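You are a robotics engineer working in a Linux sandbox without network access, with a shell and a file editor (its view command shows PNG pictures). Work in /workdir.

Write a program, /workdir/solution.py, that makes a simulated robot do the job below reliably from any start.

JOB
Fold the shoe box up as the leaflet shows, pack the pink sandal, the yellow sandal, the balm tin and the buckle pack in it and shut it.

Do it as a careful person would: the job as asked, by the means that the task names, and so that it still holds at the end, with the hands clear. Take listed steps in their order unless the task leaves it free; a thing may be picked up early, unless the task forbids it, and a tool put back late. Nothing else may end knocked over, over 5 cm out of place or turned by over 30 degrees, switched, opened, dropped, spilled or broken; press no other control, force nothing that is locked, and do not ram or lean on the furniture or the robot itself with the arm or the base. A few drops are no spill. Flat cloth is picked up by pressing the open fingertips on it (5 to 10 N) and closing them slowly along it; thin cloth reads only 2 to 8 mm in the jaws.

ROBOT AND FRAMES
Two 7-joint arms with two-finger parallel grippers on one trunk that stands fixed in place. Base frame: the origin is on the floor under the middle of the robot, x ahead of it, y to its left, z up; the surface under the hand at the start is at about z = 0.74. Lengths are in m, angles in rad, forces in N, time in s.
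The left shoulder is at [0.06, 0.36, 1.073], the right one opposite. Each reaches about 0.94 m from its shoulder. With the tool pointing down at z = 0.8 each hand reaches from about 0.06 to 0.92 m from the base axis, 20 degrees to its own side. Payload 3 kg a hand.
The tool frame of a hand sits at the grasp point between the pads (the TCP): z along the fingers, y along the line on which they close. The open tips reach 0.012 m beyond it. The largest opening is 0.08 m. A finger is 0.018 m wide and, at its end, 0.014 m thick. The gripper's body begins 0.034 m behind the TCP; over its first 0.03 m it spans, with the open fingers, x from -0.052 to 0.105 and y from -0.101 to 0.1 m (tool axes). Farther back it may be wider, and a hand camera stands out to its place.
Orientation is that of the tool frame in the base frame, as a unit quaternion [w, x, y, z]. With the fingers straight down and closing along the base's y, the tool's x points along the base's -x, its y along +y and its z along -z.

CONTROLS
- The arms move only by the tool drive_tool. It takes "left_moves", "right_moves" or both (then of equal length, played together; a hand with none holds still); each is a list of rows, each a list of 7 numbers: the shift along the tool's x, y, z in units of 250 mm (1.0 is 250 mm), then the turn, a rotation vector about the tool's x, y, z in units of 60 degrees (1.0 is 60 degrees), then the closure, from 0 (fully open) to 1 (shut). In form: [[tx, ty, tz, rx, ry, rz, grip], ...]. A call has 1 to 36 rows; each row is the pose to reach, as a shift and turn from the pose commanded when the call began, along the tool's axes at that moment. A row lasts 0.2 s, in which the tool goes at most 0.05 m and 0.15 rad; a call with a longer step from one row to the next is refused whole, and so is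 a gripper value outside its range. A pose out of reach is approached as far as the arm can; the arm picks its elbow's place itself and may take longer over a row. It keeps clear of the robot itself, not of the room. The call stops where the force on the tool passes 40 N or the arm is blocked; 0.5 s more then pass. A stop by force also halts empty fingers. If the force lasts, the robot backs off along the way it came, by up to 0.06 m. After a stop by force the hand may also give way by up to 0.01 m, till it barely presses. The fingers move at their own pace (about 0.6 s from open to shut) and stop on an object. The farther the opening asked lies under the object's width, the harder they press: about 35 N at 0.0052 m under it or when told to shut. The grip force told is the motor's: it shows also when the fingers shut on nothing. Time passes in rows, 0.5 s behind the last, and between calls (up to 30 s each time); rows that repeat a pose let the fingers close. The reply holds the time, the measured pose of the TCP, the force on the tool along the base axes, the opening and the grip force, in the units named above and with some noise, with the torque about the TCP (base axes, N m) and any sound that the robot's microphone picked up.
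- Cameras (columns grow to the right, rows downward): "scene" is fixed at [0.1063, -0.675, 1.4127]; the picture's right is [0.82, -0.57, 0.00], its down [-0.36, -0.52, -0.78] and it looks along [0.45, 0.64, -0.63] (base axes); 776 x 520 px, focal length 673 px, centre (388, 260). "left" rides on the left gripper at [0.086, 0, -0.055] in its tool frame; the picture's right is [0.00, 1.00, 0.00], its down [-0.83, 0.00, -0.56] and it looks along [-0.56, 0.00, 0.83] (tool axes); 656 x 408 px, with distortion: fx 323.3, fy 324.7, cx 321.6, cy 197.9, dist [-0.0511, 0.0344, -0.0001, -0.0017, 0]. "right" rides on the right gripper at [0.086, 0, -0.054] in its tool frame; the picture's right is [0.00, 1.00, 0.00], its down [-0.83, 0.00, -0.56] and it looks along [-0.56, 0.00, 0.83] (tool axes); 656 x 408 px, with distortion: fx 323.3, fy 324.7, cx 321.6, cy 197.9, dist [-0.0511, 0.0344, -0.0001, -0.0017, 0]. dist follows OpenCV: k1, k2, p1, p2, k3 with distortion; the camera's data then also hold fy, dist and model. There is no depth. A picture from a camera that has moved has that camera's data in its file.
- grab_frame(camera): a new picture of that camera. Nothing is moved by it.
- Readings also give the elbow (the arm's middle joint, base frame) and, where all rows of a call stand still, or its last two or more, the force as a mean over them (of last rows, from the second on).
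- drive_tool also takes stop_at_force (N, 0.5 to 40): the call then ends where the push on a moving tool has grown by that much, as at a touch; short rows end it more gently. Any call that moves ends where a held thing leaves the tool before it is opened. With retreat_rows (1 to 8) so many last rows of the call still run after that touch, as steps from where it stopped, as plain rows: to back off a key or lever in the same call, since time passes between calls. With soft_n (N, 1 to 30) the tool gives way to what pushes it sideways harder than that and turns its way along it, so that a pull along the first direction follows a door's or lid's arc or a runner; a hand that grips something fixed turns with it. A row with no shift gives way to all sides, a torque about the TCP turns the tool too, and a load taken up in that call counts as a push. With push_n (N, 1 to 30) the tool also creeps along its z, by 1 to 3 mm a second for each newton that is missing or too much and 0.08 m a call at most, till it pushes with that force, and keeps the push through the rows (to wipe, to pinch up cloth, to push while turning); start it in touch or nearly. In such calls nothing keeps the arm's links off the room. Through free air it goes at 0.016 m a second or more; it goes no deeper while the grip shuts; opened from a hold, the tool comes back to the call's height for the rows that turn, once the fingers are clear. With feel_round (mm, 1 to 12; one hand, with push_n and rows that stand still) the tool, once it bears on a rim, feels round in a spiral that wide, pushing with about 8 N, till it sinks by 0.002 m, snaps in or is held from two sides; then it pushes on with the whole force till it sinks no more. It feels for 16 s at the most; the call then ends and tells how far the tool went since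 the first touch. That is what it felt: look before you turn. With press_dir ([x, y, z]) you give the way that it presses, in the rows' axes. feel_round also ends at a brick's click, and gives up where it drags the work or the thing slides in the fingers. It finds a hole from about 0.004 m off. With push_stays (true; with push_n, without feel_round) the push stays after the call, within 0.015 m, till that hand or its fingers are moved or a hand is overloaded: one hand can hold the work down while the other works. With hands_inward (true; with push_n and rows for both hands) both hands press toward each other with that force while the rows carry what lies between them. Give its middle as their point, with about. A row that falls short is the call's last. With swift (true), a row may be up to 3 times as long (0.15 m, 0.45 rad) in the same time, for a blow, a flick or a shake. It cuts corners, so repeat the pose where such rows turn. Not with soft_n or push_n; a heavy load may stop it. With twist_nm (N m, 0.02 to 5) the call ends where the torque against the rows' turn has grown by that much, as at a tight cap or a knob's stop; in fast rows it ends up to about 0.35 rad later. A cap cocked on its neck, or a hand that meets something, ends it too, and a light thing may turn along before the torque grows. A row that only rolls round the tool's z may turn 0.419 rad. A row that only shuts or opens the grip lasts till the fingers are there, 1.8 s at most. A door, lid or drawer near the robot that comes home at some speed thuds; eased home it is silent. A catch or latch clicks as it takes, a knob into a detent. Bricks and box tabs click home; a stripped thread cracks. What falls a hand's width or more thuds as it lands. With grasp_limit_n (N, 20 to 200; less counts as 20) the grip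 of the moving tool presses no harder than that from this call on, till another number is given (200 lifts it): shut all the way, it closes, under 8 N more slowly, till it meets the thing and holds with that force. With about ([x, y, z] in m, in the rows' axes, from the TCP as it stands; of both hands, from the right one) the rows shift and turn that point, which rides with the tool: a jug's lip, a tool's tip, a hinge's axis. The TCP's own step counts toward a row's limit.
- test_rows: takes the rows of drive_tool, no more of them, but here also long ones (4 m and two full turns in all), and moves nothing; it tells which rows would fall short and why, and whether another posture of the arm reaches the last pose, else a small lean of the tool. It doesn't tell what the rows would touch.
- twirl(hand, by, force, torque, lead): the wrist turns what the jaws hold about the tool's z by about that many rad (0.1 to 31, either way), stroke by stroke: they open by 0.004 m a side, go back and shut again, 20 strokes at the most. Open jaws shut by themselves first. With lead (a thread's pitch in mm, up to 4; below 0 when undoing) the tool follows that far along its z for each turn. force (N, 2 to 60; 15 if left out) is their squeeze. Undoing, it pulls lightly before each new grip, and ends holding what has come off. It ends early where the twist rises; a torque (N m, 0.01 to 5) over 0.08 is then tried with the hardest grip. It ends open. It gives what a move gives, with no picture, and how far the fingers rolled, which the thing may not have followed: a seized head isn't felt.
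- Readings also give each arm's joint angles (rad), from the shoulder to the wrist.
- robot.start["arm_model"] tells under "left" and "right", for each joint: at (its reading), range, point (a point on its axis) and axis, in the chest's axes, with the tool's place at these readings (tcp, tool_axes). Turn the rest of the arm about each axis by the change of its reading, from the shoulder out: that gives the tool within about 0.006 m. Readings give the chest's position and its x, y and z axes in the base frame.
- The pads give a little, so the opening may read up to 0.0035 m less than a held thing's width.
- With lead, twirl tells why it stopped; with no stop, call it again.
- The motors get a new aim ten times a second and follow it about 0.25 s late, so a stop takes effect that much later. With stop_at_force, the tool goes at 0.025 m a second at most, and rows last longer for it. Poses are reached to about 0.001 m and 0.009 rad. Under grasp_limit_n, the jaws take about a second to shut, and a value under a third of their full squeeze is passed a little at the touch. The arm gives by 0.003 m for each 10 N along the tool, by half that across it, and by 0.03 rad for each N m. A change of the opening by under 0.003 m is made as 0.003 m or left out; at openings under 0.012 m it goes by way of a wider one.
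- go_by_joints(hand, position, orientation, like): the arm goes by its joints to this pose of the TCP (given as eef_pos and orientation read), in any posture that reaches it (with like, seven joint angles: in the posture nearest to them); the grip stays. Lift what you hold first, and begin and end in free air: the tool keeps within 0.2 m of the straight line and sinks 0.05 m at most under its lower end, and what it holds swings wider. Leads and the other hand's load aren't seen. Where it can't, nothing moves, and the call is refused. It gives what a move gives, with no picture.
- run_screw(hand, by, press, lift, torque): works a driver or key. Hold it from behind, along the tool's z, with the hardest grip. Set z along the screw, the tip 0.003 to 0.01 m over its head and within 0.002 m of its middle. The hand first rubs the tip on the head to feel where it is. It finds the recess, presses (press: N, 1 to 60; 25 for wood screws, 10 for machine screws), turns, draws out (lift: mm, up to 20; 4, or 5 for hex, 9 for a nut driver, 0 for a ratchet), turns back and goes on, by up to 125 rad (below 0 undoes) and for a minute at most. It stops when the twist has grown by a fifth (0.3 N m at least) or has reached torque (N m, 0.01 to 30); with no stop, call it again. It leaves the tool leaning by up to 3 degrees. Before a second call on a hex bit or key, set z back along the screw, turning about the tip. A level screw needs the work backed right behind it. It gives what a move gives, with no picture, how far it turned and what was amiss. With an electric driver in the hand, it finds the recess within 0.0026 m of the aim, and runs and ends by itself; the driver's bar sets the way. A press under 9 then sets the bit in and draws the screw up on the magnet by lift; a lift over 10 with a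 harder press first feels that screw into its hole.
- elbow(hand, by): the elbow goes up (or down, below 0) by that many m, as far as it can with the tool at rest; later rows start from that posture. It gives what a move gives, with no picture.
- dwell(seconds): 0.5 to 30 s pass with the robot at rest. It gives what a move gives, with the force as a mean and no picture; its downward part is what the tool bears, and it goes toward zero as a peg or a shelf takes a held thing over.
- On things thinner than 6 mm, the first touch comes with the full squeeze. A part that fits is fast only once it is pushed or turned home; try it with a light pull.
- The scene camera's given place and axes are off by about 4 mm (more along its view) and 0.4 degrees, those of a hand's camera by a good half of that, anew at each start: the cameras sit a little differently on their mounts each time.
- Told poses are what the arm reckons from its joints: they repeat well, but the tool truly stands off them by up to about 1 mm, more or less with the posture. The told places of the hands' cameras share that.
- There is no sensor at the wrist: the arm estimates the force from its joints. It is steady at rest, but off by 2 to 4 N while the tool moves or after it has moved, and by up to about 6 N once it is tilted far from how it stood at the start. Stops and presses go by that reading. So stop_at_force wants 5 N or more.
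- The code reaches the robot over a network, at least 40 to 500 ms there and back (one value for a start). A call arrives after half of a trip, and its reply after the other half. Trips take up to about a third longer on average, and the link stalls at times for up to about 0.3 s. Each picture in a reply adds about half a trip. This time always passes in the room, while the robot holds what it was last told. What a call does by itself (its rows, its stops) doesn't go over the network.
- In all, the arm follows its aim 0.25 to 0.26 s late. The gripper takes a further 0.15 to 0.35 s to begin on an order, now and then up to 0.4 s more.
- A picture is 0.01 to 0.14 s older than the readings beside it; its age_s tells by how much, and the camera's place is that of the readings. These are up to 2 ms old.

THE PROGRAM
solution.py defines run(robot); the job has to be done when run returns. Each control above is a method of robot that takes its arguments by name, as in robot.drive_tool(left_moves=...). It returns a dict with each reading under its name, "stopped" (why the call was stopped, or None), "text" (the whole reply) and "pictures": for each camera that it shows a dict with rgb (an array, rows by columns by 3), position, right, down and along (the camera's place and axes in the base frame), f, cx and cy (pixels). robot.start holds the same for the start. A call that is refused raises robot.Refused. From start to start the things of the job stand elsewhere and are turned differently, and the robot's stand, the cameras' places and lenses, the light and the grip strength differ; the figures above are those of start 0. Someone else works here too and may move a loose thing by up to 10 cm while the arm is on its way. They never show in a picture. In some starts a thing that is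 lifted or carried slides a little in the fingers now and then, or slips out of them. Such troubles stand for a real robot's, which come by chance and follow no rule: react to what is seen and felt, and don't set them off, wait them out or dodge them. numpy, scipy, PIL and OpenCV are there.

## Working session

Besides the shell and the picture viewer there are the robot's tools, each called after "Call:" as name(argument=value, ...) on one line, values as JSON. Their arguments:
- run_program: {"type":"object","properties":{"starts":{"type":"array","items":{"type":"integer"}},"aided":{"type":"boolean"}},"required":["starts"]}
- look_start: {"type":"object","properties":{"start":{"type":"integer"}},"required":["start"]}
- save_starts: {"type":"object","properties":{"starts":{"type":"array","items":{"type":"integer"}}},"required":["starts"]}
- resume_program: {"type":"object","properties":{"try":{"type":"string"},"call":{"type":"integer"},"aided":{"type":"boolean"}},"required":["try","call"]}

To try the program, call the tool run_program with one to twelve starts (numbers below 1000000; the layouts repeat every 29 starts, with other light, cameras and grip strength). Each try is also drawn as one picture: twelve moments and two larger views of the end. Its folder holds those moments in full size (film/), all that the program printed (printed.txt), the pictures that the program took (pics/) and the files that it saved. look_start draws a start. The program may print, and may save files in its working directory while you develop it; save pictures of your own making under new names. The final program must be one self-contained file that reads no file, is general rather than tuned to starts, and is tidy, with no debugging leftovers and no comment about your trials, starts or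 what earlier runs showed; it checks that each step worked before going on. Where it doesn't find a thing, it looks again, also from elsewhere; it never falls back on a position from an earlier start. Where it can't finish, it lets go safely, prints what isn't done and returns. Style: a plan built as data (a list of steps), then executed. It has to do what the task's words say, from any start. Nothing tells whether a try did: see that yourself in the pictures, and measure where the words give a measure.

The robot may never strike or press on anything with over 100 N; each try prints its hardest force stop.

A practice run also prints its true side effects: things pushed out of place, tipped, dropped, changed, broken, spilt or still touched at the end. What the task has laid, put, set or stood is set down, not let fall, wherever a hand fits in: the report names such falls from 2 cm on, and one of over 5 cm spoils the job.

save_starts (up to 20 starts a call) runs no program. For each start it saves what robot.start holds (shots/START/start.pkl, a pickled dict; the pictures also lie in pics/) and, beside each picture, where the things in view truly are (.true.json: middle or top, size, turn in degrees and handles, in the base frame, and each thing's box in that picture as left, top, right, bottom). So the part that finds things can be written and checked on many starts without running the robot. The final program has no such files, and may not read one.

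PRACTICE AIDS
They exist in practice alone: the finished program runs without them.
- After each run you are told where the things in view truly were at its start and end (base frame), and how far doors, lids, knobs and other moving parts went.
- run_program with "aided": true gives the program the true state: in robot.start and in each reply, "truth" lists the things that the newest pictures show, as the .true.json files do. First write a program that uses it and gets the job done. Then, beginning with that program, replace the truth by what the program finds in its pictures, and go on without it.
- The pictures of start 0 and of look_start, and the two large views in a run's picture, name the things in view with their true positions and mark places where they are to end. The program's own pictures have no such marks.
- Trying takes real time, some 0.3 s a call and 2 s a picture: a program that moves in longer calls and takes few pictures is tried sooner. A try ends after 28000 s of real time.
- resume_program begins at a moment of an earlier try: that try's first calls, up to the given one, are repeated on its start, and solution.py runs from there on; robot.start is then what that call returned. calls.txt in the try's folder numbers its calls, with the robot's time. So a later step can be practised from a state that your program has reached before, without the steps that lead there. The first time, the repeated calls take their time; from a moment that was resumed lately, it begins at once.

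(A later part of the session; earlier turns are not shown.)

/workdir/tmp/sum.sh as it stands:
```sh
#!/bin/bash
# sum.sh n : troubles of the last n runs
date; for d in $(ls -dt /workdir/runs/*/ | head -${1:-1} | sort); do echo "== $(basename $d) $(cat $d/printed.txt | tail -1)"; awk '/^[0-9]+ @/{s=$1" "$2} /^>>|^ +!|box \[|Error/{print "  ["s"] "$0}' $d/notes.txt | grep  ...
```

Call:
run_program(starts=[0,5,10,21,13,27,15,14], aided=true)

```text
start 0: the program ran to its end; ended at 153 s after 80 calls; force stops 1, the hardest at 40 N; side effects: none; picture: runs/080_start0/film.png
truly, at the start (base frame, m): shoe box middle [0.447, 0.064, 0.741], turned 169.0 degrees; pink sandal middle [0.397, 0.386, 0.76], turned -42.0 degrees; shoe box inside top [0.446, 0.062, 0.743], turned 169.0 degrees; yellow sandal middle [0.722, -0.261, 0.76], turned -149.0 degrees; balm tin middle [0.563, 0.371, 0.75], turned 171.0 degrees; buckle pack middle [0.401, -0.319, 0.751], turned -111.0 degrees; shoe box left lid wing middle [0.523, -0.166, 0.741], turned to 0.0 degrees (shut 90.0, open 0.0); shoe box left back ear middle [0.554, -0.065, 0.741], turned to 0.0 degrees (shut 90.0, open 0.0); box leaflet middle [0.723, 0.062, 0.873], turned -89.0 degrees; shoe box inner wall middle [0.479, 0.222, 0.741], turned to -0.0 degrees (shut 90.0, open 0.0); shoe box wall top middle [0.473, 0.196, 0.741], turned to -0.0 degrees (shut 90.0, open 0.0); shoe box front wall middle [0.468, 0.168, 0.741], turned to -0.0 degrees (shut 90.0, open 0.0); shoe box left side middle [0.575, 0.038, 0.741], turned to 0.0 degrees (shut 90.0, open 0.0); shoe box left front ear middle [0.596, 0.143, 0.741], turned to -0.0 degrees (shut 90.0, open 0.0); shoe box right front ear middle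 [0.34, 0.196, 0.741], turned to -0.0 degrees (shut 90.0, open 0.0); shoe box lid middle [0.406, -0.139, 0.741], turned to 0.0 degrees (shut 90.0, open 0.0)
truly, at the end (base frame, m): shoe box middle [0.431, 0.084, 0.742], turned 177.0 degrees; pink sandal middle [0.399, 0.412, 0.76], turned 1.0 degrees; shoe box inside top [0.43, 0.082, 0.743], turned 177.0 degrees; yellow sandal middle [0.722, -0.261, 0.76], turned -149.0 degrees; balm tin middle [0.563, 0.371, 0.75], turned 171.0 degrees; buckle pack middle [0.344, -0.364, 0.751], turned -90.0 degrees; shoe box back wall middle [0.425, -0.023, 0.742], turned to 0.0 degrees (shut 90.0, open 0.0); shoe box inner wall middle [0.439, 0.245, 0.742], turned to -0.0 degrees (shut 90.0, open 0.0); shoe box wall top middle [0.438, 0.218, 0.742], turned to -0.0 degrees (shut 90.0, open 0.0); shoe box front wall middle [0.436, 0.19, 0.742], turned to 0.0 degrees (shut 90.0, open 0.0); shoe box right side middle [0.301, 0.09, 0.75], turned to 20.1 degrees (shut 90.0, open 0.0); shoe box right back ear middle [0.296, -0.015, 0.75], turned to 0.1 degrees (shut 90.0, open 0.0); shoe box left side middle [0.562, 0.077, 0.742], turned to 0.0 degrees (shut 90.0, open 0.0); shoe box left back ear middle [0.556, -0.029, 0.742], turned to 0.1 degrees (shut 90.0, open 0.0); shoe box lid middle [0.42, -0.123, 0.742], turned to -0.0 degrees (shut 90.0, open 0.0); shoe box right front ear middle [0.307, 0.198, 0.75], turned to 0.0 degrees (shut 90.0, open 0.0)
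truly, parts that move: shoe box left lid wing turns from 90 (shut) to 0 (open) degrees: 0 at the start, 0 to 0 on the way, 0 at the end; shoe box left back ear turns from 90 (shut) to 0 (open) degrees: 0 at the start, 0 to 0.1 on the way, 0.1 at the end; shoe box inner wall turns from 90 (shut) to 0 (open) degrees: -0 at the start, -0 to -0 on the way, -0 at the end; shoe box wall top turns from 90 (shut) to 0 (open) degrees: -0 at the start, -0 to -0 on the way, -0 at the end; shoe box front wall turns from 90 (shut) to 0 (open) degrees: -0 at the start, -0 to 0.1 on the way, 0 at the end; shoe box left side turns from 90 (shut) to 0 (open) degrees: 0 at the start, 0 to 0 on the way, 0 at the end; shoe box left front ear turns from 90 (shut) to 0 (open) degrees: -0 at the start, -0 to -0 on the way, 0 at the end; shoe box right front ear turns from 90 (shut) to 0 (open) degrees: -0 at the start, -0 to -0 on the way, 0 at the end
Traceback (most recent call last):
  File "solution.py", line 1643, in run
    aim={h: (a.place, a.turn, a.gap) for h, a in job.arms.aim.items()}, rest=pickle.loads(pickle.dumps({k: v for k, v in job.__dict__.items() if k not in ('robot', 'arms', 'cameras', 'box', 'table')})))
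                                                                                          ~~~~~~~~~~~~^^^^^^^^^^^^^^^^^^^^^^^^^^^^^^^^^^^^^^^^^^^^^^^^^^^^^^^^^^^^^^^^^^^^^^^^^^^^^^^^^^^^^^^^^^^^^^^^^^
_pickle.PicklingError: Can't pickle <class '<run_path>.Hold'>: import of module '<run_path>' failed
 in step 4, 0 troubles, 168s real

start 5: the program ran to its end; ended at 249 s after 134 calls; force stops 3, the hardest at 40 N; side effects: none; picture: runs/080_start5/film.png
truly, at the start (base frame, m): shoe box middle [0.437, 0.092, 0.741], turned 151.0 degrees; pink sandal middle [0.351, 0.378, 0.76], turned 91.0 degrees; shoe box inside top [0.436, 0.09, 0.743], turned 151.0 degrees; yellow sandal middle [0.302, -0.383, 0.76], turned 53.0 degrees; balm tin middle [0.429, 0.372, 0.75], turned 76.0 degrees; buckle pack middle [0.476, -0.248, 0.751], turned -82.0 degrees; box leaflet middle [0.771, -0.071, 0.873], turned -98.0 degrees; shoe box left back ear middle [0.501, -0.064, 0.741], turned to 0.0 degrees (shut 90.0, open 0.0); shoe box inner wall middle [0.514, 0.234, 0.741], turned to -0.0 degrees (shut 90.0, open 0.0); shoe box left lid wing middle [0.442, -0.151, 0.741], turned to 0.0 degrees (shut 90.0, open 0.0); shoe box wall top middle [0.501, 0.21, 0.741], turned to -0.0 degrees (shut 90.0, open 0.0); shoe box left side middle [0.552, 0.029, 0.741], turned to 0.0 degrees (shut 90.0, open 0.0); shoe box front wall middle [0.488, 0.185, 0.741], turned to -0.0 degrees (shut 90.0, open 0.0); shoe box left front ear middle [0.603, 0.123, 0.741], turned to -0.0 degrees (shut 90.0, open 0.0); shoe box right front ear middle [0.373, 0.249, 0.741], turned to -0.0 degrees (shut 90.0, open 0.0); shoe box back wall middle [0.386, -0.001, 0.741],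 turned to -0.0 degrees (shut 90.0, open 0.0)
truly, at the end (base frame, m): shoe box middle [0.484, 0.083, 0.742], turned 171.0 degrees; pink sandal middle [0.351, 0.378, 0.76], turned 91.0 degrees; shoe box inside top [0.484, 0.081, 0.743], turned 171.0 degrees; yellow sandal middle [0.302, -0.383, 0.76], turned 53.0 degrees; balm tin middle [0.429, 0.372, 0.75], turned 76.0 degrees; shoe box back wall middle [0.468, -0.022, 0.742], turned to 0.0 degrees (shut 90.0, open 0.0); shoe box inner wall middle [0.508, 0.242, 0.742], turned to -0.0 degrees (shut 90.0, open 0.0); shoe box wall top middle [0.504, 0.215, 0.742], turned to -0.0 degrees (shut 90.0, open 0.0); shoe box front wall middle [0.5, 0.188, 0.742], turned to 0.0 degrees (shut 90.0, open 0.0); shoe box right side middle [0.356, 0.102, 0.749], turned to 18.7 degrees (shut 90.0, open 0.0); shoe box right back ear middle [0.34, -0.002, 0.749], turned to 0.1 degrees (shut 90.0, open 0.0); shoe box left side middle [0.614, 0.063, 0.742], turned to 0.0 degrees (shut 90.0, open 0.0); shoe box left back ear middle [0.598, -0.041, 0.742], turned to 0.1 degrees (shut 90.0, open 0.0); shoe box lid middle [0.453, -0.122, 0.742], turned to -0.0 degrees (shut 90.0, open 0.0); shoe box right front ear middle [0.372, 0.208, 0.749], turned to 0.0 degrees (shut 90.0, open 0.0); shoe box left front ear middle [0.63, 0.169, 0.742], turned to 0.0 degrees (shut 90.0, open 0.0)
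truly, parts that move: shoe box left back ear turns from 90 (shut) to 0 (open) degrees: 0 at the start, 0 to 0.1 on the way, 0.1 at the end; shoe box inner wall turns from 90 (shut) to 0 (open) degrees: -0 at the start, -0 to -0 on the way, -0 at the end; shoe box left lid wing turns from 90 (shut) to 0 (open) degrees: 0 at the start, 0 to 0 on the way, 0 at the end; shoe box wall top turns from 90 (shut) to 0 (open) degrees: -0 at the start, -0 to -0 on the way, -0 at the end; shoe box left side turns from 90 (shut) to 0 (open) degrees: 0 at the start, 0 to 0 on the way, 0 at the end; shoe box front wall turns from 90 (shut) to 0 (open) degrees: -0 at the start, -0 to 0.1 on the way, 0 at the end; shoe box left front ear turns from 90 (shut) to 0 (open) degrees: -0 at the start, -0 to -0 on the way, 0 at the end; shoe box right front ear turns from 90 (shut) to 0 (open) degrees: -0 at the start, -0 to -0 on the way, 0 at the end
Traceback (most recent call last):
  File "solution.py", line 1643, in run
    aim={h: (a.place, a.turn, a.gap) for h, a in job.arms.aim.items()}, rest=pickle.loads(pickle.dumps({k: v for k, v in job.__dict__.items() if k not in ('robot', 'arms', 'cameras', 'box', 'table')})))
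                                                                                          ~~~~~~~~~~~~^^^^^^^^^^^^^^^^^^^^^^^^^^^^^^^^^^^^^^^^^^^^^^^^^^^^^^^^^^^^^^^^^^^^^^^^^^^^^^^^^^^^^^^^^^^^^^^^^^
_pickle.PicklingError: Can't pickle <class '<run_path>.Hold'>: import of module '<run_path>' failed
 in step 4, 2 troubles, 272s real

start 10: the program ran to its end; ended at 149 s after 90 calls; force stops 0; side effects: none; picture: runs/080_start10/film.png
truly, at the start (base frame, m): shoe box middle [0.586, 0.103, 0.741], turned 156.0 degrees; pink sandal middle [0.843, 0.347, 0.76], turned -110.0 degrees; shoe box inside top [0.585, 0.102, 0.743], turned 156.0 degrees; yellow sandal middle [0.531, -0.304, 0.76], turned -78.0 degrees; balm tin middle [0.609, 0.344, 0.75], turned 147.0 degrees; buckle pack middle [0.729, -0.2, 0.751], turned -45.0 degrees; shoe box right front ear middle [0.51, 0.255, 0.741], turned to -0.0 degrees (shut 90.0, open 0.0); shoe box right side middle [0.466, 0.157, 0.741], turned to 0.0 degrees (shut 90.0, open 0.0); shoe box front wall middle [0.629, 0.2, 0.741], turned to -0.0 degrees (shut 90.0, open 0.0); shoe box wall top middle [0.641, 0.226, 0.741], turned to -0.0 degrees (shut 90.0, open 0.0); shoe box inner wall middle [0.652, 0.251, 0.741], turned to -0.0 degrees (shut 90.0, open 0.0); shoe box right back ear middle [0.423, 0.06, 0.741], turned to 0.0 degrees (shut 90.0, open 0.0); shoe box left lid wing middle [0.611, -0.138, 0.741], turned to 0.0 degrees (shut 90.0, open 0.0); shoe box left back ear middle [0.663, -0.047, 0.741], turned to 0.0 degrees (shut 90.0, open 0.0); shoe box back wall middle [0.543, 0.006, 0.741], turned to -0.0 degrees (shut 90.0, open 0.0); shoe box left front ear middle [0.749, 0.148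, 0.741], turned to -0.0 degrees (shut 90.0, open 0.0)
truly, at the end (base frame, m): shoe box middle [0.591, 0.085, 0.742], turned 178.0 degrees; pink sandal middle [0.843, 0.347, 0.76], turned -110.0 degrees; shoe box inside top [0.591, 0.083, 0.743], turned 178.0 degrees; yellow sandal middle [0.513, -0.387, 0.76], turned -78.0 degrees; balm tin middle [0.608, 0.413, 0.75], turned 147.0 degrees; buckle pack middle [0.753, -0.256, 0.751], turned -44.0 degrees; shoe box back wall middle [0.587, -0.022, 0.742], turned to 0.0 degrees (shut 90.0, open 0.0); shoe box inner wall middle [0.597, 0.246, 0.742], turned to -0.0 degrees (shut 90.0, open 0.0); shoe box wall top middle [0.596, 0.219, 0.742], turned to -0.0 degrees (shut 90.0, open 0.0); shoe box front wall middle [0.595, 0.191, 0.742], turned to 0.1 degrees (shut 90.0, open 0.0); shoe box right side middle [0.461, 0.089, 0.75], turned to 20.5 degrees (shut 90.0, open 0.0); shoe box right back ear middle [0.458, -0.016, 0.75], turned to 0.1 degrees (shut 90.0, open 0.0); shoe box left side middle [0.722, 0.08, 0.742], turned to 0.0 degrees (shut 90.0, open 0.0); shoe box left back ear middle [0.718, -0.026, 0.742], turned to 0.1 degrees (shut 90.0, open 0.0); shoe box lid middle [0.584, -0.122, 0.742], turned to -0.0 degrees (shut 90.0, open 0.0); shoe box right front ear middle [0.465, 0.197, 0.75], turned to 0.0 degrees (shut 90.0, open 0.0)
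truly, parts that move: shoe box right front ear turns from 90 (shut) to 0 (open) degrees: -0 at the start, -0 to -0 on the way, 0 at the end; shoe box right side turns from 90 (shut) to 0 (open) degrees: 0 at the start, 0 to 21.5 on the way, 20.5 at the end; shoe box front wall turns from 90 (shut) to 0 (open) degrees: -0 at the start, -0 to 0.1 on the way, 0.1 at the end; shoe box wall top turns from 90 (shut) to 0 (open) degrees: -0 at the start, -0 to -0 on the way, -0 at the end; shoe box inner wall turns from 90 (shut) to 0 (open) degrees: -0 at the start, -0 to -0 on the way, -0 at the end; shoe box right back ear turns from 90 (shut) to 0 (open) degrees: 0 at the start, 0 to 0.1 on the way, 0.1 at the end; shoe box left lid wing turns from 90 (shut) to 0 (open) degrees: 0 at the start, 0 to 0 on the way, 0 at the end; shoe box left back ear turns from 90 (shut) to 0 (open) degrees: 0 at the start, 0 to 0.1 on the way, 0.1 at the end
Traceback (most recent call last):
  File "solution.py", line 1643, in run
    aim={h: (a.place, a.turn, a.gap) for h, a in job.arms.aim.items()}, rest=pickle.loads(pickle.dumps({k: v for k, v in job.__dict__.items() if k not in ('robot', 'arms', 'cameras', 'box', 'table')})))
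                                                                                          ~~~~~~~~~~~~^^^^^^^^^^^^^^^^^^^^^^^^^^^^^^^^^^^^^^^^^^^^^^^^^^^^^^^^^^^^^^^^^^^^^^^^^^^^^^^^^^^^^^^^^^^^^^^^^^
_pickle.PicklingError: Can't pickle <class '<run_path>.Hold'>: import of module '<run_path>' failed
 in step 4, 0 troubles, 161s real

start 21: the program ran to its end; ended at 135 s after 78 calls; force stops 1, the hardest at 40 N; side effects: none; picture: runs/080_start21/film.png
truly, at the start (base frame, m): shoe box middle [0.343, 0.026, 0.741], turned -176.0 degrees; pink sandal middle [0.406, 0.333, 0.76], turned 70.0 degrees; shoe box inside top [0.343, 0.024, 0.743], turned -176.0 degrees; yellow sandal middle [0.489, -0.4, 0.76], turned 79.0 degrees; balm tin middle [0.612, 0.285, 0.75], turned -44.0 degrees; buckle pack middle [0.389, -0.369, 0.751], turned 1.0 degrees; shoe box left lid wing middle [0.478, -0.176, 0.741], turned to 0.0 degrees (shut 90.0, open 0.0); shoe box left back ear middle [0.481, -0.07, 0.741], turned to 0.0 degrees (shut 90.0, open 0.0); box leaflet middle [0.683, -0.011, 0.873], turned -101.0 degrees; shoe box lid flap middle [0.364, -0.277, 0.741], turned to 0.0 degrees (shut 90.0, open 0.0); shoe box lid middle [0.357, -0.181, 0.741], turned to 0.0 degrees (shut 90.0, open 0.0); shoe box left front ear middle [0.467, 0.142, 0.741], turned to -0.0 degrees (shut 90.0, open 0.0); shoe box back wall middle [0.351, -0.08, 0.741], turned to -0.0 degrees (shut 90.0, open 0.0); shoe box left side middle [0.474, 0.035, 0.741], turned to 0.0 degrees (shut 90.0, open 0.0); shoe box right lid wing middle [0.237, -0.192, 0.741], turned to 0.0 degrees (shut 90.0, open 0.0); guide pin middle [0.517, -0.565, 0.782], turned -90.0 degrees
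truly, at the end (base frame, m): shoe box middle [0.382, 0.065, 0.742], turned 174.0 degrees; pink sandal middle [0.475, 0.34, 0.76], turned 90.0 degrees; shoe box inside top [0.382, 0.063, 0.743], turned 174.0 degrees; balm tin middle [0.612, 0.285, 0.75], turned -44.0 degrees; buckle pack middle [0.393, -0.424, 0.751], turned 2.0 degrees; shoe box back wall middle [0.37, -0.04, 0.742], turned to 0.0 degrees (shut 90.0, open 0.0); shoe box inner wall middle [0.4, 0.226, 0.742], turned to -0.0 degrees (shut 90.0, open 0.0); shoe box wall top middle [0.397, 0.198, 0.742], turned to -0.0 degrees (shut 90.0, open 0.0); shoe box front wall middle [0.393, 0.171, 0.742], turned to 0.0 degrees (shut 90.0, open 0.0); shoe box right side middle [0.253, 0.079, 0.75], turned to 20.1 degrees (shut 90.0, open 0.0); shoe box right back ear middle [0.241, -0.026, 0.75], turned to 0.1 degrees (shut 90.0, open 0.0); shoe box left side middle [0.512, 0.051, 0.742], turned to 0.0 degrees (shut 90.0, open 0.0); shoe box left back ear middle [0.5, -0.054, 0.742], turned to 0.1 degrees (shut 90.0, open 0.0); shoe box lid middle [0.359, -0.141, 0.742], turned to -0.0 degrees (shut 90.0, open 0.0); shoe box right front ear middle [0.265, 0.186, 0.75], turned to 0.0 degrees (shut 90.0, open 0.0); shoe box left front ear middle [0.524, 0.158, 0.742], turned to 0.0 degrees (shut 90.0, open 0.0)
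truly, parts that move: shoe box left lid wing turns from 90 (shut) to 0 (open) degrees: 0 at the start, 0 to 0 on the way, 0 at the end; shoe box left back ear turns from 90 (shut) to 0 (open) degrees: 0 at the start, 0 to 0.1 on the way, 0.1 at the end; shoe box lid flap turns from 90 (shut) to 0 (open) degrees: 0 at the start, 0 to 0 on the way, -0 at the end; shoe box lid turns from 90 (shut) to 0 (open) degrees: 0 at the start, 0 to 0 on the way, -0 at the end; shoe box left front ear turns from 90 (shut) to 0 (open) degrees: -0 at the start, -0 to -0 on the way, 0 at the end; shoe box back wall turns from 90 (shut) to 0 (open) degrees: -0 at the start, -0 to -0 on the way, 0 at the end; shoe box left side turns from 90 (shut) to 0 (open) degrees: 0 at the start, 0 to 0 on the way, 0 at the end; shoe box right lid wing turns from 90 (shut) to 0 (open) degrees: 0 at the start, 0 to 0 on the way, 0 at the end
Traceback (most recent call last):
  File "solution.py", line 1643, in run
    aim={h: (a.place, a.turn, a.gap) for h, a in job.arms.aim.items()}, rest=pickle.loads(pickle.dumps({k: v for k, v in job.__dict__.items() if k not in ('robot', 'arms', 'cameras', 'box', 'table')})))
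                                                                                          ~~~~~~~~~~~~^^^^^^^^^^^^^^^^^^^^^^^^^^^^^^^^^^^^^^^^^^^^^^^^^^^^^^^^^^^^^^^^^^^^^^^^^^^^^^^^^^^^^^^^^^^^^^^^^^
_pickle.PicklingError: Can't pickle <class '<run_path>.Hold'>: import of module '<run_path>' failed
 in step 4, 0 troubles, 153s real

start 13: the program ran to its end; ended at 131 s after 77 calls; force stops 0; side effects: none; picture: runs/080_start13/film.png
truly, at the start (base frame, m): shoe box middle [0.667, 0.134, 0.741], turned 167.0 degrees; pink sandal middle [0.505, 0.386, 0.76], turned -158.0 degrees; shoe box inside top [0.666, 0.132, 0.743], turned 167.0 degrees; yellow sandal middle [0.644, -0.375, 0.76], turned -31.0 degrees; balm tin middle [0.67, 0.388, 0.75], turned 43.0 degrees; buckle pack middle [0.773, -0.283, 0.751], turned 179.0 degrees; shoe box right front ear middle [0.563, 0.267, 0.741], turned to -0.0 degrees (shut 90.0, open 0.0); shoe box right side middle [0.539, 0.163, 0.741], turned to 0.0 degrees (shut 90.0, open 0.0); shoe box lid flap middle [0.6, -0.163, 0.741], turned to 0.0 degrees (shut 90.0, open 0.0); shoe box right lid wing middle [0.502, -0.045, 0.741], turned to 0.0 degrees (shut 90.0, open 0.0); shoe box right back ear middle [0.516, 0.06, 0.741], turned to 0.0 degrees (shut 90.0, open 0.0); shoe box front wall middle [0.69, 0.237, 0.741], turned to -0.0 degrees (shut 90.0, open 0.0); shoe box wall top middle [0.696, 0.265, 0.741], turned to -0.0 degrees (shut 90.0, open 0.0); shoe box lid middle [0.621, -0.068, 0.741], turned to 0.0 degrees (shut 90.0, open 0.0); shoe box inner wall middle [0.702, 0.291, 0.741], turned to -0.0 degrees (shut 90.0, open 0.0); shoe box back wall middle [0.643, 0.03, 0.741], turned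 to -0.0 degrees (shut 90.0, open 0.0)
truly, at the end (base frame, m): shoe box middle [0.636, 0.075, 0.742], turned 179.0 degrees; pink sandal middle [0.505, 0.386, 0.76], turned -158.0 degrees; shoe box inside top [0.636, 0.073, 0.743], turned 179.0 degrees; balm tin middle [0.643, 0.424, 0.75], turned 43.0 degrees; buckle pack middle [0.773, -0.283, 0.751], turned 179.0 degrees; shoe box back wall middle [0.634, -0.032, 0.741], turned to -0.0 degrees (shut 90.0, open 0.0); shoe box inner wall middle [0.64, 0.236, 0.742], turned to -0.0 degrees (shut 90.0, open 0.0); shoe box wall top middle [0.64, 0.209, 0.742], turned to -0.0 degrees (shut 90.0, open 0.0); shoe box front wall middle [0.639, 0.181, 0.742], turned to 0.0 degrees (shut 90.0, open 0.0); shoe box right side middle [0.507, 0.078, 0.75], turned to 21.0 degrees (shut 90.0, open 0.0); shoe box right back ear middle [0.505, -0.028, 0.75], turned to 0.1 degrees (shut 90.0, open 0.0); shoe box left side middle [0.768, 0.071, 0.742], turned to 0.0 degrees (shut 90.0, open 0.0); shoe box left back ear middle [0.765, -0.034, 0.742], turned to 0.1 degrees (shut 90.0, open 0.0); shoe box lid middle [0.631, -0.133, 0.742], turned to 0.0 degrees (shut 90.0, open 0.0); shoe box right front ear middle [0.51, 0.185, 0.75], turned to 0.0 degrees (shut 90.0, open 0.0); shoe box left front ear middle [0.77, 0.179, 0.742], turned to 0.0 degrees (shut 90.0, open 0.0)
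truly, parts that move: shoe box right front ear turns from 90 (shut) to 0 (open) degrees: -0 at the start, -0 to -0 on the way, 0 at the end; shoe box right side turns from 90 (shut) to 0 (open) degrees: 0 at the start, 0 to 22.4 on the way, 21 at the end; shoe box lid flap turns from 90 (shut) to 0 (open) degrees: 0 at the start, 0 to 0 on the way, -0 at the end; shoe box right lid wing turns from 90 (shut) to 0 (open) degrees: 0 at the start, 0 to 0 on the way, 0 at the end; shoe box right back ear turns from 90 (shut) to 0 (open) degrees: 0 at the start, 0 to 0.1 on the way, 0.1 at the end; shoe box front wall turns from 90 (shut) to 0 (open) degrees: -0 at the start, -0 to -0 on the way, 0 at the end; shoe box wall top turns from 90 (shut) to 0 (open) degrees: -0 at the start, -0 to -0 on the way, -0 at the end; shoe box lid turns from 90 (shut) to 0 (open) degrees: 0 at the start, 0 to 0.1 on the way, 0 at the end
Traceback (most recent call last):
  File "solution.py", line 1643, in run
    aim={h: (a.place, a.turn, a.gap) for h, a in job.arms.aim.items()}, rest=pickle.loads(pickle.dumps({k: v for k, v in job.__dict__.items() if k not in ('robot', 'arms', 'cameras', 'box', 'table')})))
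                                                                                          ~~~~~~~~~~~~^^^^^^^^^^^^^^^^^^^^^^^^^^^^^^^^^^^^^^^^^^^^^^^^^^^^^^^^^^^^^^^^^^^^^^^^^^^^^^^^^^^^^^^^^^^^^^^^^^
_pickle.PicklingError: Can't pickle <class '<run_path>.Hold'>: import of module '<run_path>' failed
 in step 4, 0 troubles, 149s real

start 27: the program ran to its end; ended at 120 s after 65 calls; force stops 0; side effects: none; picture: runs/080_start27/film.png
truly, at the start (base frame, m): shoe box middle [0.646, 0.015, 0.741], turned 143.0 degrees; pink sandal middle [0.52, 0.363, 0.76], turned 106.0 degrees; shoe box inside top [0.645, 0.013, 0.743], turned 143.0 degrees; yellow sandal middle [0.549, -0.391, 0.76], turned -172.0 degrees; balm tin middle [0.659, 0.323, 0.75], turned -150.0 degrees; buckle pack middle [0.847, -0.217, 0.751], turned 47.0 degrees; shoe box lid middle [0.521, -0.151, 0.741], turned to -0.0 degrees (shut 90.0, open 0.0); shoe box lid flap middle [0.463, -0.228, 0.741], turned to 0.0 degrees (shut 90.0, open 0.0); shoe box right front ear middle [0.606, 0.179, 0.741], turned to -0.0 degrees (shut 90.0, open 0.0); shoe box left lid wing middle [0.616, -0.226, 0.741], turned to 0.0 degrees (shut 90.0, open 0.0); shoe box back wall middle [0.582, -0.07, 0.741], turned to -0.0 degrees (shut 90.0, open 0.0); shoe box right lid wing middle [0.423, -0.081, 0.741], turned to 0.0 degrees (shut 90.0, open 0.0); shoe box inner wall middle [0.744, 0.143, 0.741], turned to -0.0 degrees (shut 90.0, open 0.0); shoe box wall top middle [0.727, 0.122, 0.741], turned to -0.0 degrees (shut 90.0, open 0.0); shoe box front wall middle [0.71, 0.099, 0.741], turned to -0.0 degrees (shut 90.0, open 0.0); shoe box left back ear middle [0.687, -0.149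, 0.741], turned to 0.0 degrees (shut 90.0, open 0.0)
truly, at the end (base frame, m): shoe box middle [0.638, 0.081, 0.742], turned 179.0 degrees; pink sandal middle [0.52, 0.363, 0.76], turned 106.0 degrees; shoe box inside top [0.638, 0.08, 0.743], turned 179.0 degrees; yellow sandal middle [0.549, -0.391, 0.76], turned -172.0 degrees; balm tin middle [0.705, 0.364, 0.75], turned -150.0 degrees; buckle pack middle [0.847, -0.217, 0.751], turned 47.0 degrees; shoe box back wall middle [0.636, -0.025, 0.742], turned to 0.0 degrees (shut 90.0, open 0.0); shoe box inner wall middle [0.641, 0.243, 0.742], turned to -0.0 degrees (shut 90.0, open 0.0); shoe box wall top middle [0.64, 0.216, 0.742], turned to -0.0 degrees (shut 90.0, open 0.0); shoe box front wall middle [0.64, 0.188, 0.742], turned to 0.0 degrees (shut 90.0, open 0.0); shoe box right side middle [0.508, 0.084, 0.75], turned to 20.4 degrees (shut 90.0, open 0.0); shoe box right back ear middle [0.506, -0.022, 0.75], turned to 0.0 degrees (shut 90.0, open 0.0); shoe box left side middle [0.769, 0.079, 0.742], turned to 0.0 degrees (shut 90.0, open 0.0); shoe box left back ear middle [0.767, -0.027, 0.742], turned to 0.0 degrees (shut 90.0, open 0.0); shoe box lid middle [0.634, -0.126, 0.742], turned to -0.0 degrees (shut 90.0, open 0.0); shoe box right front ear middle [0.51, 0.191, 0.75], turned to 0.0 degrees (shut 90.0, open 0.0)
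truly, parts that move: shoe box lid turns from 90 (shut) to 0 (open) degrees: -0 at the start, -0 to 0.1 on the way, -0 at the end; shoe box lid flap turns from 90 (shut) to 0 (open) degrees: 0 at the start, 0 to 0 on the way, -0 at the end; shoe box right front ear turns from 90 (shut) to 0 (open) degrees: -0 at the start, -0 to -0 on the way, 0 at the end; shoe box left lid wing turns from 90 (shut) to 0 (open) degrees: 0 at the start, 0 to 0 on the way, 0 at the end; shoe box back wall turns from 90 (shut) to 0 (open) degrees: -0 at the start, -0 to -0 on the way, 0 at the end; shoe box right lid wing turns from 90 (shut) to 0 (open) degrees: 0 at the start, 0 to 0 on the way, 0 at the end; shoe box inner wall turns from 90 (shut) to 0 (open) degrees: -0 at the start, -0 to -0 on the way, -0 at the end; shoe box wall top turns from 90 (shut) to 0 (open) degrees: -0 at the start, -0 to -0 on the way, -0 at the end
Traceback (most recent call last):
  File "solution.py", line 1643, in run
    aim={h: (a.place, a.turn, a.gap) for h, a in job.arms.aim.items()}, rest=pickle.loads(pickle.dumps({k: v for k, v in job.__dict__.items() if k not in ('robot', 'arms', 'cameras', 'box', 'table')})))
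                                                                                          ~~~~~~~~~~~~^^^^^^^^^^^^^^^^^^^^^^^^^^^^^^^^^^^^^^^^^^^^^^^^^^^^^^^^^^^^^^^^^^^^^^^^^^^^^^^^^^^^^^^^^^^^^^^^^^
_pickle.PicklingError: Can't pickle <class '<run_path>.Hold'>: import of module '<run_path>' failed
 in step 4, 0 troubles, 140s real

start 15: the program ran to its end; ended at 94 s after 54 calls; force stops 1, the hardest at 40 N; side effects: none; picture: runs/080_start15/film.png
truly, at the start (base frame, m): shoe box middle [0.431, 0.125, 0.741], turned -149.0 degrees; pink sandal middle [0.334, 0.388, 0.76], turned 12.0 degrees; shoe box inside top [0.432, 0.124, 0.743], turned -149.0 degrees; yellow sandal middle [0.358, -0.315, 0.76], turned -106.0 degrees; balm tin middle [0.576, 0.348, 0.75], turned 38.0 degrees; buckle pack middle [0.565, -0.357, 0.751], turned -54.0 degrees; shoe box left front ear middle [0.488, 0.285, 0.741], turned to -0.0 degrees (shut 90.0, open 0.0); shoe box left side middle [0.543, 0.193, 0.741], turned to 0.0 degrees (shut 90.0, open 0.0); shoe box lid flap middle [0.589, -0.135, 0.741], turned to 0.0 degrees (shut 90.0, open 0.0); box leaflet middle [0.79, 0.112, 0.873], turned -84.0 degrees; shoe box left back ear middle [0.598, 0.103, 0.741], turned to 0.0 degrees (shut 90.0, open 0.0); shoe box lid middle [0.539, -0.052, 0.741], turned to 0.0 degrees (shut 90.0, open 0.0); shoe box front wall middle [0.376, 0.216, 0.741], turned to -0.0 degrees (shut 90.0, open 0.0); shoe box wall top middle [0.362, 0.24, 0.741], turned to -0.0 degrees (shut 90.0, open 0.0); shoe box inner wall middle [0.347, 0.263, 0.741], turned to -0.0 degrees (shut 90.0, open 0.0); shoe box right lid wing middle [0.437, -0.118, 0.741], turned to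 0.0 degrees (shut 90.0, open 0.0)
truly, at the end (base frame, m): shoe box middle [0.482, 0.083, 0.742], turned 173.0 degrees; pink sandal middle [0.334, 0.388, 0.76], turned 12.0 degrees; shoe box inside top [0.482, 0.082, 0.743], turned 173.0 degrees; yellow sandal middle [0.358, -0.315, 0.76], turned -106.0 degrees; balm tin middle [0.576, 0.348, 0.75], turned 38.0 degrees; shoe box back wall middle [0.47, -0.022, 0.742], turned to 0.0 degrees (shut 90.0, open 0.0); shoe box inner wall middle [0.5, 0.244, 0.742], turned to -0.0 degrees (shut 90.0, open 0.0); shoe box wall top middle [0.497, 0.217, 0.742], turned to -0.0 degrees (shut 90.0, open 0.0); shoe box front wall middle [0.494, 0.189, 0.742], turned to 0.1 degrees (shut 90.0, open 0.0); shoe box right side middle [0.353, 0.098, 0.749], turned to 18.0 degrees (shut 90.0, open 0.0); shoe box right back ear middle [0.341, -0.007, 0.749], turned to 0.1 degrees (shut 90.0, open 0.0); shoe box left side middle [0.612, 0.068, 0.742], turned to 0.0 degrees (shut 90.0, open 0.0); shoe box left back ear middle [0.6, -0.037, 0.742], turned to 0.1 degrees (shut 90.0, open 0.0); shoe box lid middle [0.458, -0.123, 0.742], turned to -0.0 degrees (shut 90.0, open 0.0); shoe box right front ear middle [0.365, 0.205, 0.749], turned to 0.0 degrees (shut 90.0, open 0.0); shoe box left front ear middle [0.624, 0.175, 0.742], turned to 0.0 degrees (shut 90.0, open 0.0)
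truly, parts that move: shoe box left front ear turns from 90 (shut) to 0 (open) degrees: -0 at the start, -0 to -0 on the way, 0 at the end; shoe box left side turns from 90 (shut) to 0 (open) degrees: 0 at the start, 0 to 0 on the way, 0 at the end; shoe box lid flap turns from 90 (shut) to 0 (open) degrees: 0 at the start, 0 to 0 on the way, -0 at the end; shoe box left back ear turns from 90 (shut) to 0 (open) degrees: 0 at the start, 0 to 0.1 on the way, 0.1 at the end; shoe box lid turns from 90 (shut) to 0 (open) degrees: 0 at the start, 0 to 0 on the way, -0 at the end; shoe box front wall turns from 90 (shut) to 0 (open) degrees: -0 at the start, -0 to 0.1 on the way, 0.1 at the end; shoe box wall top turns from 90 (shut) to 0 (open) degrees: -0 at the start, -0 to -0 on the way, -0 at the end; shoe box inner wall turns from 90 (shut) to 0 (open) degrees: -0 at the start, -0 to -0 on the way, -0 at the end
Traceback (most recent call last):
  File "solution.py", line 1643, in run
    aim={h: (a.place, a.turn, a.gap) for h, a in job.arms.aim.items()}, rest=pickle.loads(pickle.dumps({k: v for k, v in job.__dict__.items() if k not in ('robot', 'arms', 'cameras', 'box', 'table')})))
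                                                                                          ~~~~~~~~~~~~^^^^^^^^^^^^^^^^^^^^^^^^^^^^^^^^^^^^^^^^^^^^^^^^^^^^^^^^^^^^^^^^^^^^^^^^^^^^^^^^^^^^^^^^^^^^^^^^^^
_pickle.PicklingError: Can't pickle <class '<run_path>.Hold'>: import of module '<run_path>' failed
 in step 4, 0 troubles, 121s real

start 14: the program ran to its end; ended at 127 s after 66 calls; force stops 0; side effects: none; picture: runs/080_start14/film.png
truly, at the start (base frame, m): shoe box middle [0.501, 0.037, 0.741], turned 156.0 degrees; pink sandal middle [0.548, 0.347, 0.76], turned 67.0 degrees; shoe box inside top [0.5, 0.035, 0.743], turned 156.0 degrees; yellow sandal middle [0.532, -0.386, 0.76], turned -162.0 degrees; balm tin middle [0.84, 0.193, 0.75], turned 14.0 degrees; buckle pack middle [0.602, -0.239, 0.751], turned 97.0 degrees; shoe box right front ear middle [0.423, 0.188, 0.741], turned to -0.0 degrees (shut 90.0, open 0.0); shoe box inner wall middle [0.565, 0.185, 0.741], turned to -0.0 degrees (shut 90.0, open 0.0); shoe box wall top middle [0.554, 0.16, 0.741], turned to -0.0 degrees (shut 90.0, open 0.0); shoe box front wall middle [0.543, 0.134, 0.741], turned to -0.0 degrees (shut 90.0, open 0.0); shoe box left lid wing middle [0.528, -0.204, 0.741], turned to 0.0 degrees (shut 90.0, open 0.0); shoe box right side middle [0.38, 0.089, 0.741], turned to 0.0 degrees (shut 90.0, open 0.0); shoe box left back ear middle [0.579, -0.112, 0.741], turned to 0.0 degrees (shut 90.0, open 0.0); shoe box left front ear middle [0.664, 0.083, 0.741], turned to -0.0 degrees (shut 90.0, open 0.0); box leaflet middle [0.86, -0.155, 0.873], turned -90.0 degrees; shoe box lid middle [0.418, -0.153, 0.741], turned to -0.0 degrees (shut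 90.0, open 0.0)
truly, at the end (base frame, m): shoe box middle [0.501, 0.037, 0.741], turned 156.0 degrees; pink sandal middle [0.548, 0.347, 0.76], turned 67.0 degrees; shoe box inside top [0.5, 0.035, 0.743], turned 156.0 degrees; yellow sandal middle [0.532, -0.386, 0.76], turned -162.0 degrees; balm tin middle [0.84, 0.193, 0.75], turned 14.0 degrees; buckle pack middle [0.602, -0.239, 0.751], turned 97.0 degrees; shoe box inner wall middle [0.565, 0.185, 0.741], turned to -0.0 degrees (shut 90.0, open 0.0); shoe box wall top middle [0.554, 0.16, 0.741], turned to -0.0 degrees (shut 90.0, open 0.0); shoe box lid flap middle [0.38, -0.242, 0.741], turned to 0.0 degrees (shut 90.0, open 0.0); shoe box front wall middle [0.543, 0.134, 0.741], turned to -0.0 degrees (shut 90.0, open 0.0); shoe box lid middle [0.418, -0.153, 0.741], turned to -0.0 degrees (shut 90.0, open 0.0); shoe box right lid wing middle [0.306, -0.108, 0.741], turned to 0.0 degrees (shut 90.0, open 0.0); shoe box left lid wing middle [0.528, -0.204, 0.741], turned to 0.0 degrees (shut 90.0, open 0.0); shoe box left front ear middle [0.664, 0.083, 0.741], turned to -0.0 degrees (shut 90.0, open 0.0); shoe box right front ear middle [0.423, 0.188, 0.741], turned to -0.0 degrees (shut 90.0, open 0.0); shoe box back wall middle [0.458, -0.061, 0.741], turned to -0.0 degrees (shut 90.0, open 0.0)
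truly, parts that move: shoe box right front ear turns from 90 (shut) to 0 (open) degrees: -0 at the start, -0 to -0 on the way, -0 at the end; shoe box inner wall turns from 90 (shut) to 0 (open) degrees: -0 at the start, -0 to -0 on the way, -0 at the end; shoe box wall top turns from 90 (shut) to 0 (open) degrees: -0 at the start, -0 to -0 on the way, -0 at the end; shoe box front wall turns from 90 (shut) to 0 (open) degrees: -0 at the start, -0 to -0 on the way, -0 at the end; shoe box left lid wing turns from 90 (shut) to 0 (open) degrees: 0 at the start, 0 to 0 on the way, 0 at the end; shoe box right side turns from 90 (shut) to 0 (open) degrees: 0 at the start, 0 to 0 on the way, 0 at the end; shoe box left back ear turns from 90 (shut) to 0 (open) degrees: 0 at the start, 0 to 0 on the way, 0 at the end; shoe box left front ear turns from 90 (shut) to 0 (open) degrees: -0 at the start, -0 to -0 on the way, -0 at the end
FAILED in step 0, 6 troubles, 142s real
```

```bash
cd /workdir; tmp/sum.sh 8 150 16
```

```text
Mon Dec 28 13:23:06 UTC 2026
== 080_start0  in step 4, 0 troubles, 168s real
  [0 @0]    box [446.8  64.4 -11.4] work [420.  80.   0.] edge 248 margin 2
  [3 @50]    ! 60 lift_edge:1053 stopped in row 12 (right hand): the force on the tool passed its limit at 40 N (the readings are from after the stop)
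  [3 @50] _pickle.PicklingError: Can't pickle <class '<run_path>.Hold'>: import of module '<run_path>' failed
== 080_start10  in step 4, 0 troubles, 161s real
  [0 @0]    box [585.5 102.4 -24. ] work [584.  80.   0.] edge 400 margin 14
  [3 @64] _pickle.PicklingError: Can't pickle <class '<run_path>.Hold'>: import of module '<run_path>' failed
== 080_start13  in step 4, 0 troubles, 149s real
  [0 @0]    box [667.  133.6 -12.9] work [632.  72.   0.] edge 448 margin 14
  [3 @50] _pickle.PicklingError: Can't pickle <class '<run_path>.Hold'>: import of module '<run_path>' failed
== 080_start14 FAILED in step 0, 6 troubles, 142s real
  [0 @0] >> find the blank and the things: not found: balm tin
  [0 @0] >> find the blank and the things: not found: balm tin
  [0 @0] >> find the blank and the things: not found: balm tin
  [0 @0] >> find the blank and the things: not found: balm tin
  [0 @0] >> find the blank and the things: not found: balm tin
  [0 @0] >> find the blank and the things: not found: balm tin
== 080_start15  in step 4, 0 troubles, 121s real
  [0 @0]    box [431.  124.6  31.1] work [472.  80.  -4.] edge 248 margin 13
  [3 @25]    ! 42 lift_edge:1059 stopped in row 3 (right hand): the force on the tool passed its limit at 40 N (the readings are from after the stop);
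  [3 @25] _pickle.PicklingError: Can't pickle <class '<run_path>.Hold'>: import of module '<run_path>' failed
== 080_start21  in step 4, 0 troubles, 153s real
  [0 @0]    box [342.7  26.2   4. ] work [378.  64.  -4.] edge 198 margin 4
  [3 @50]    ! 62 lift_edge:1057 stopped in row 1 (right hand): the force on the tool passed its limit at 40 N (the readings are from after the stop);
  [3 @50] _pickle.PicklingError: Can't pickle <class '<run_path>.Hold'>: import of module '<run_path>' failed
== 080_start27  in step 4, 0 troubles, 140s real
  [0 @0]    box [645.9  13.9 -37. ] work [632.  80.   2.] edge 448 margin 12
  [3 @38] _pickle.PicklingError: Can't pickle <class '<run_path>.Hold'>: import of module '<run_path>' failed
== 080_start5  in step 4, 2 troubles, 272s real
  [0 @0]    box [436.4  91.  -28.7] work [474.  80.  -6.] edge 250 margin 16
  [3 @37]    ! 53 lift_edge:1059 stopped in row 3 (right hand): the force on the tool passed its limit at 40 N (the readings are from after the stop);
  [3 @37] >> prise up the near side: the near side stays flat
  [3 @37]    ! 87 prise:1084 stopped in row 15 (right hand): the force on the tool passed its limit at 40 N (the readings are from after the stop); th
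  [3 @37] >> prise up the near side: the near side stays flat
  [3 @37]    ! 121 lift_edge:1057 stopped in row 1 (right hand): the force on the tool passed its limit at 40 N (the readings are from after the stop)
  [3 @37] _pickle.PicklingError: Can't pickle <class '<run_path>.Hold'>: import of module '<run_path>' failed
```

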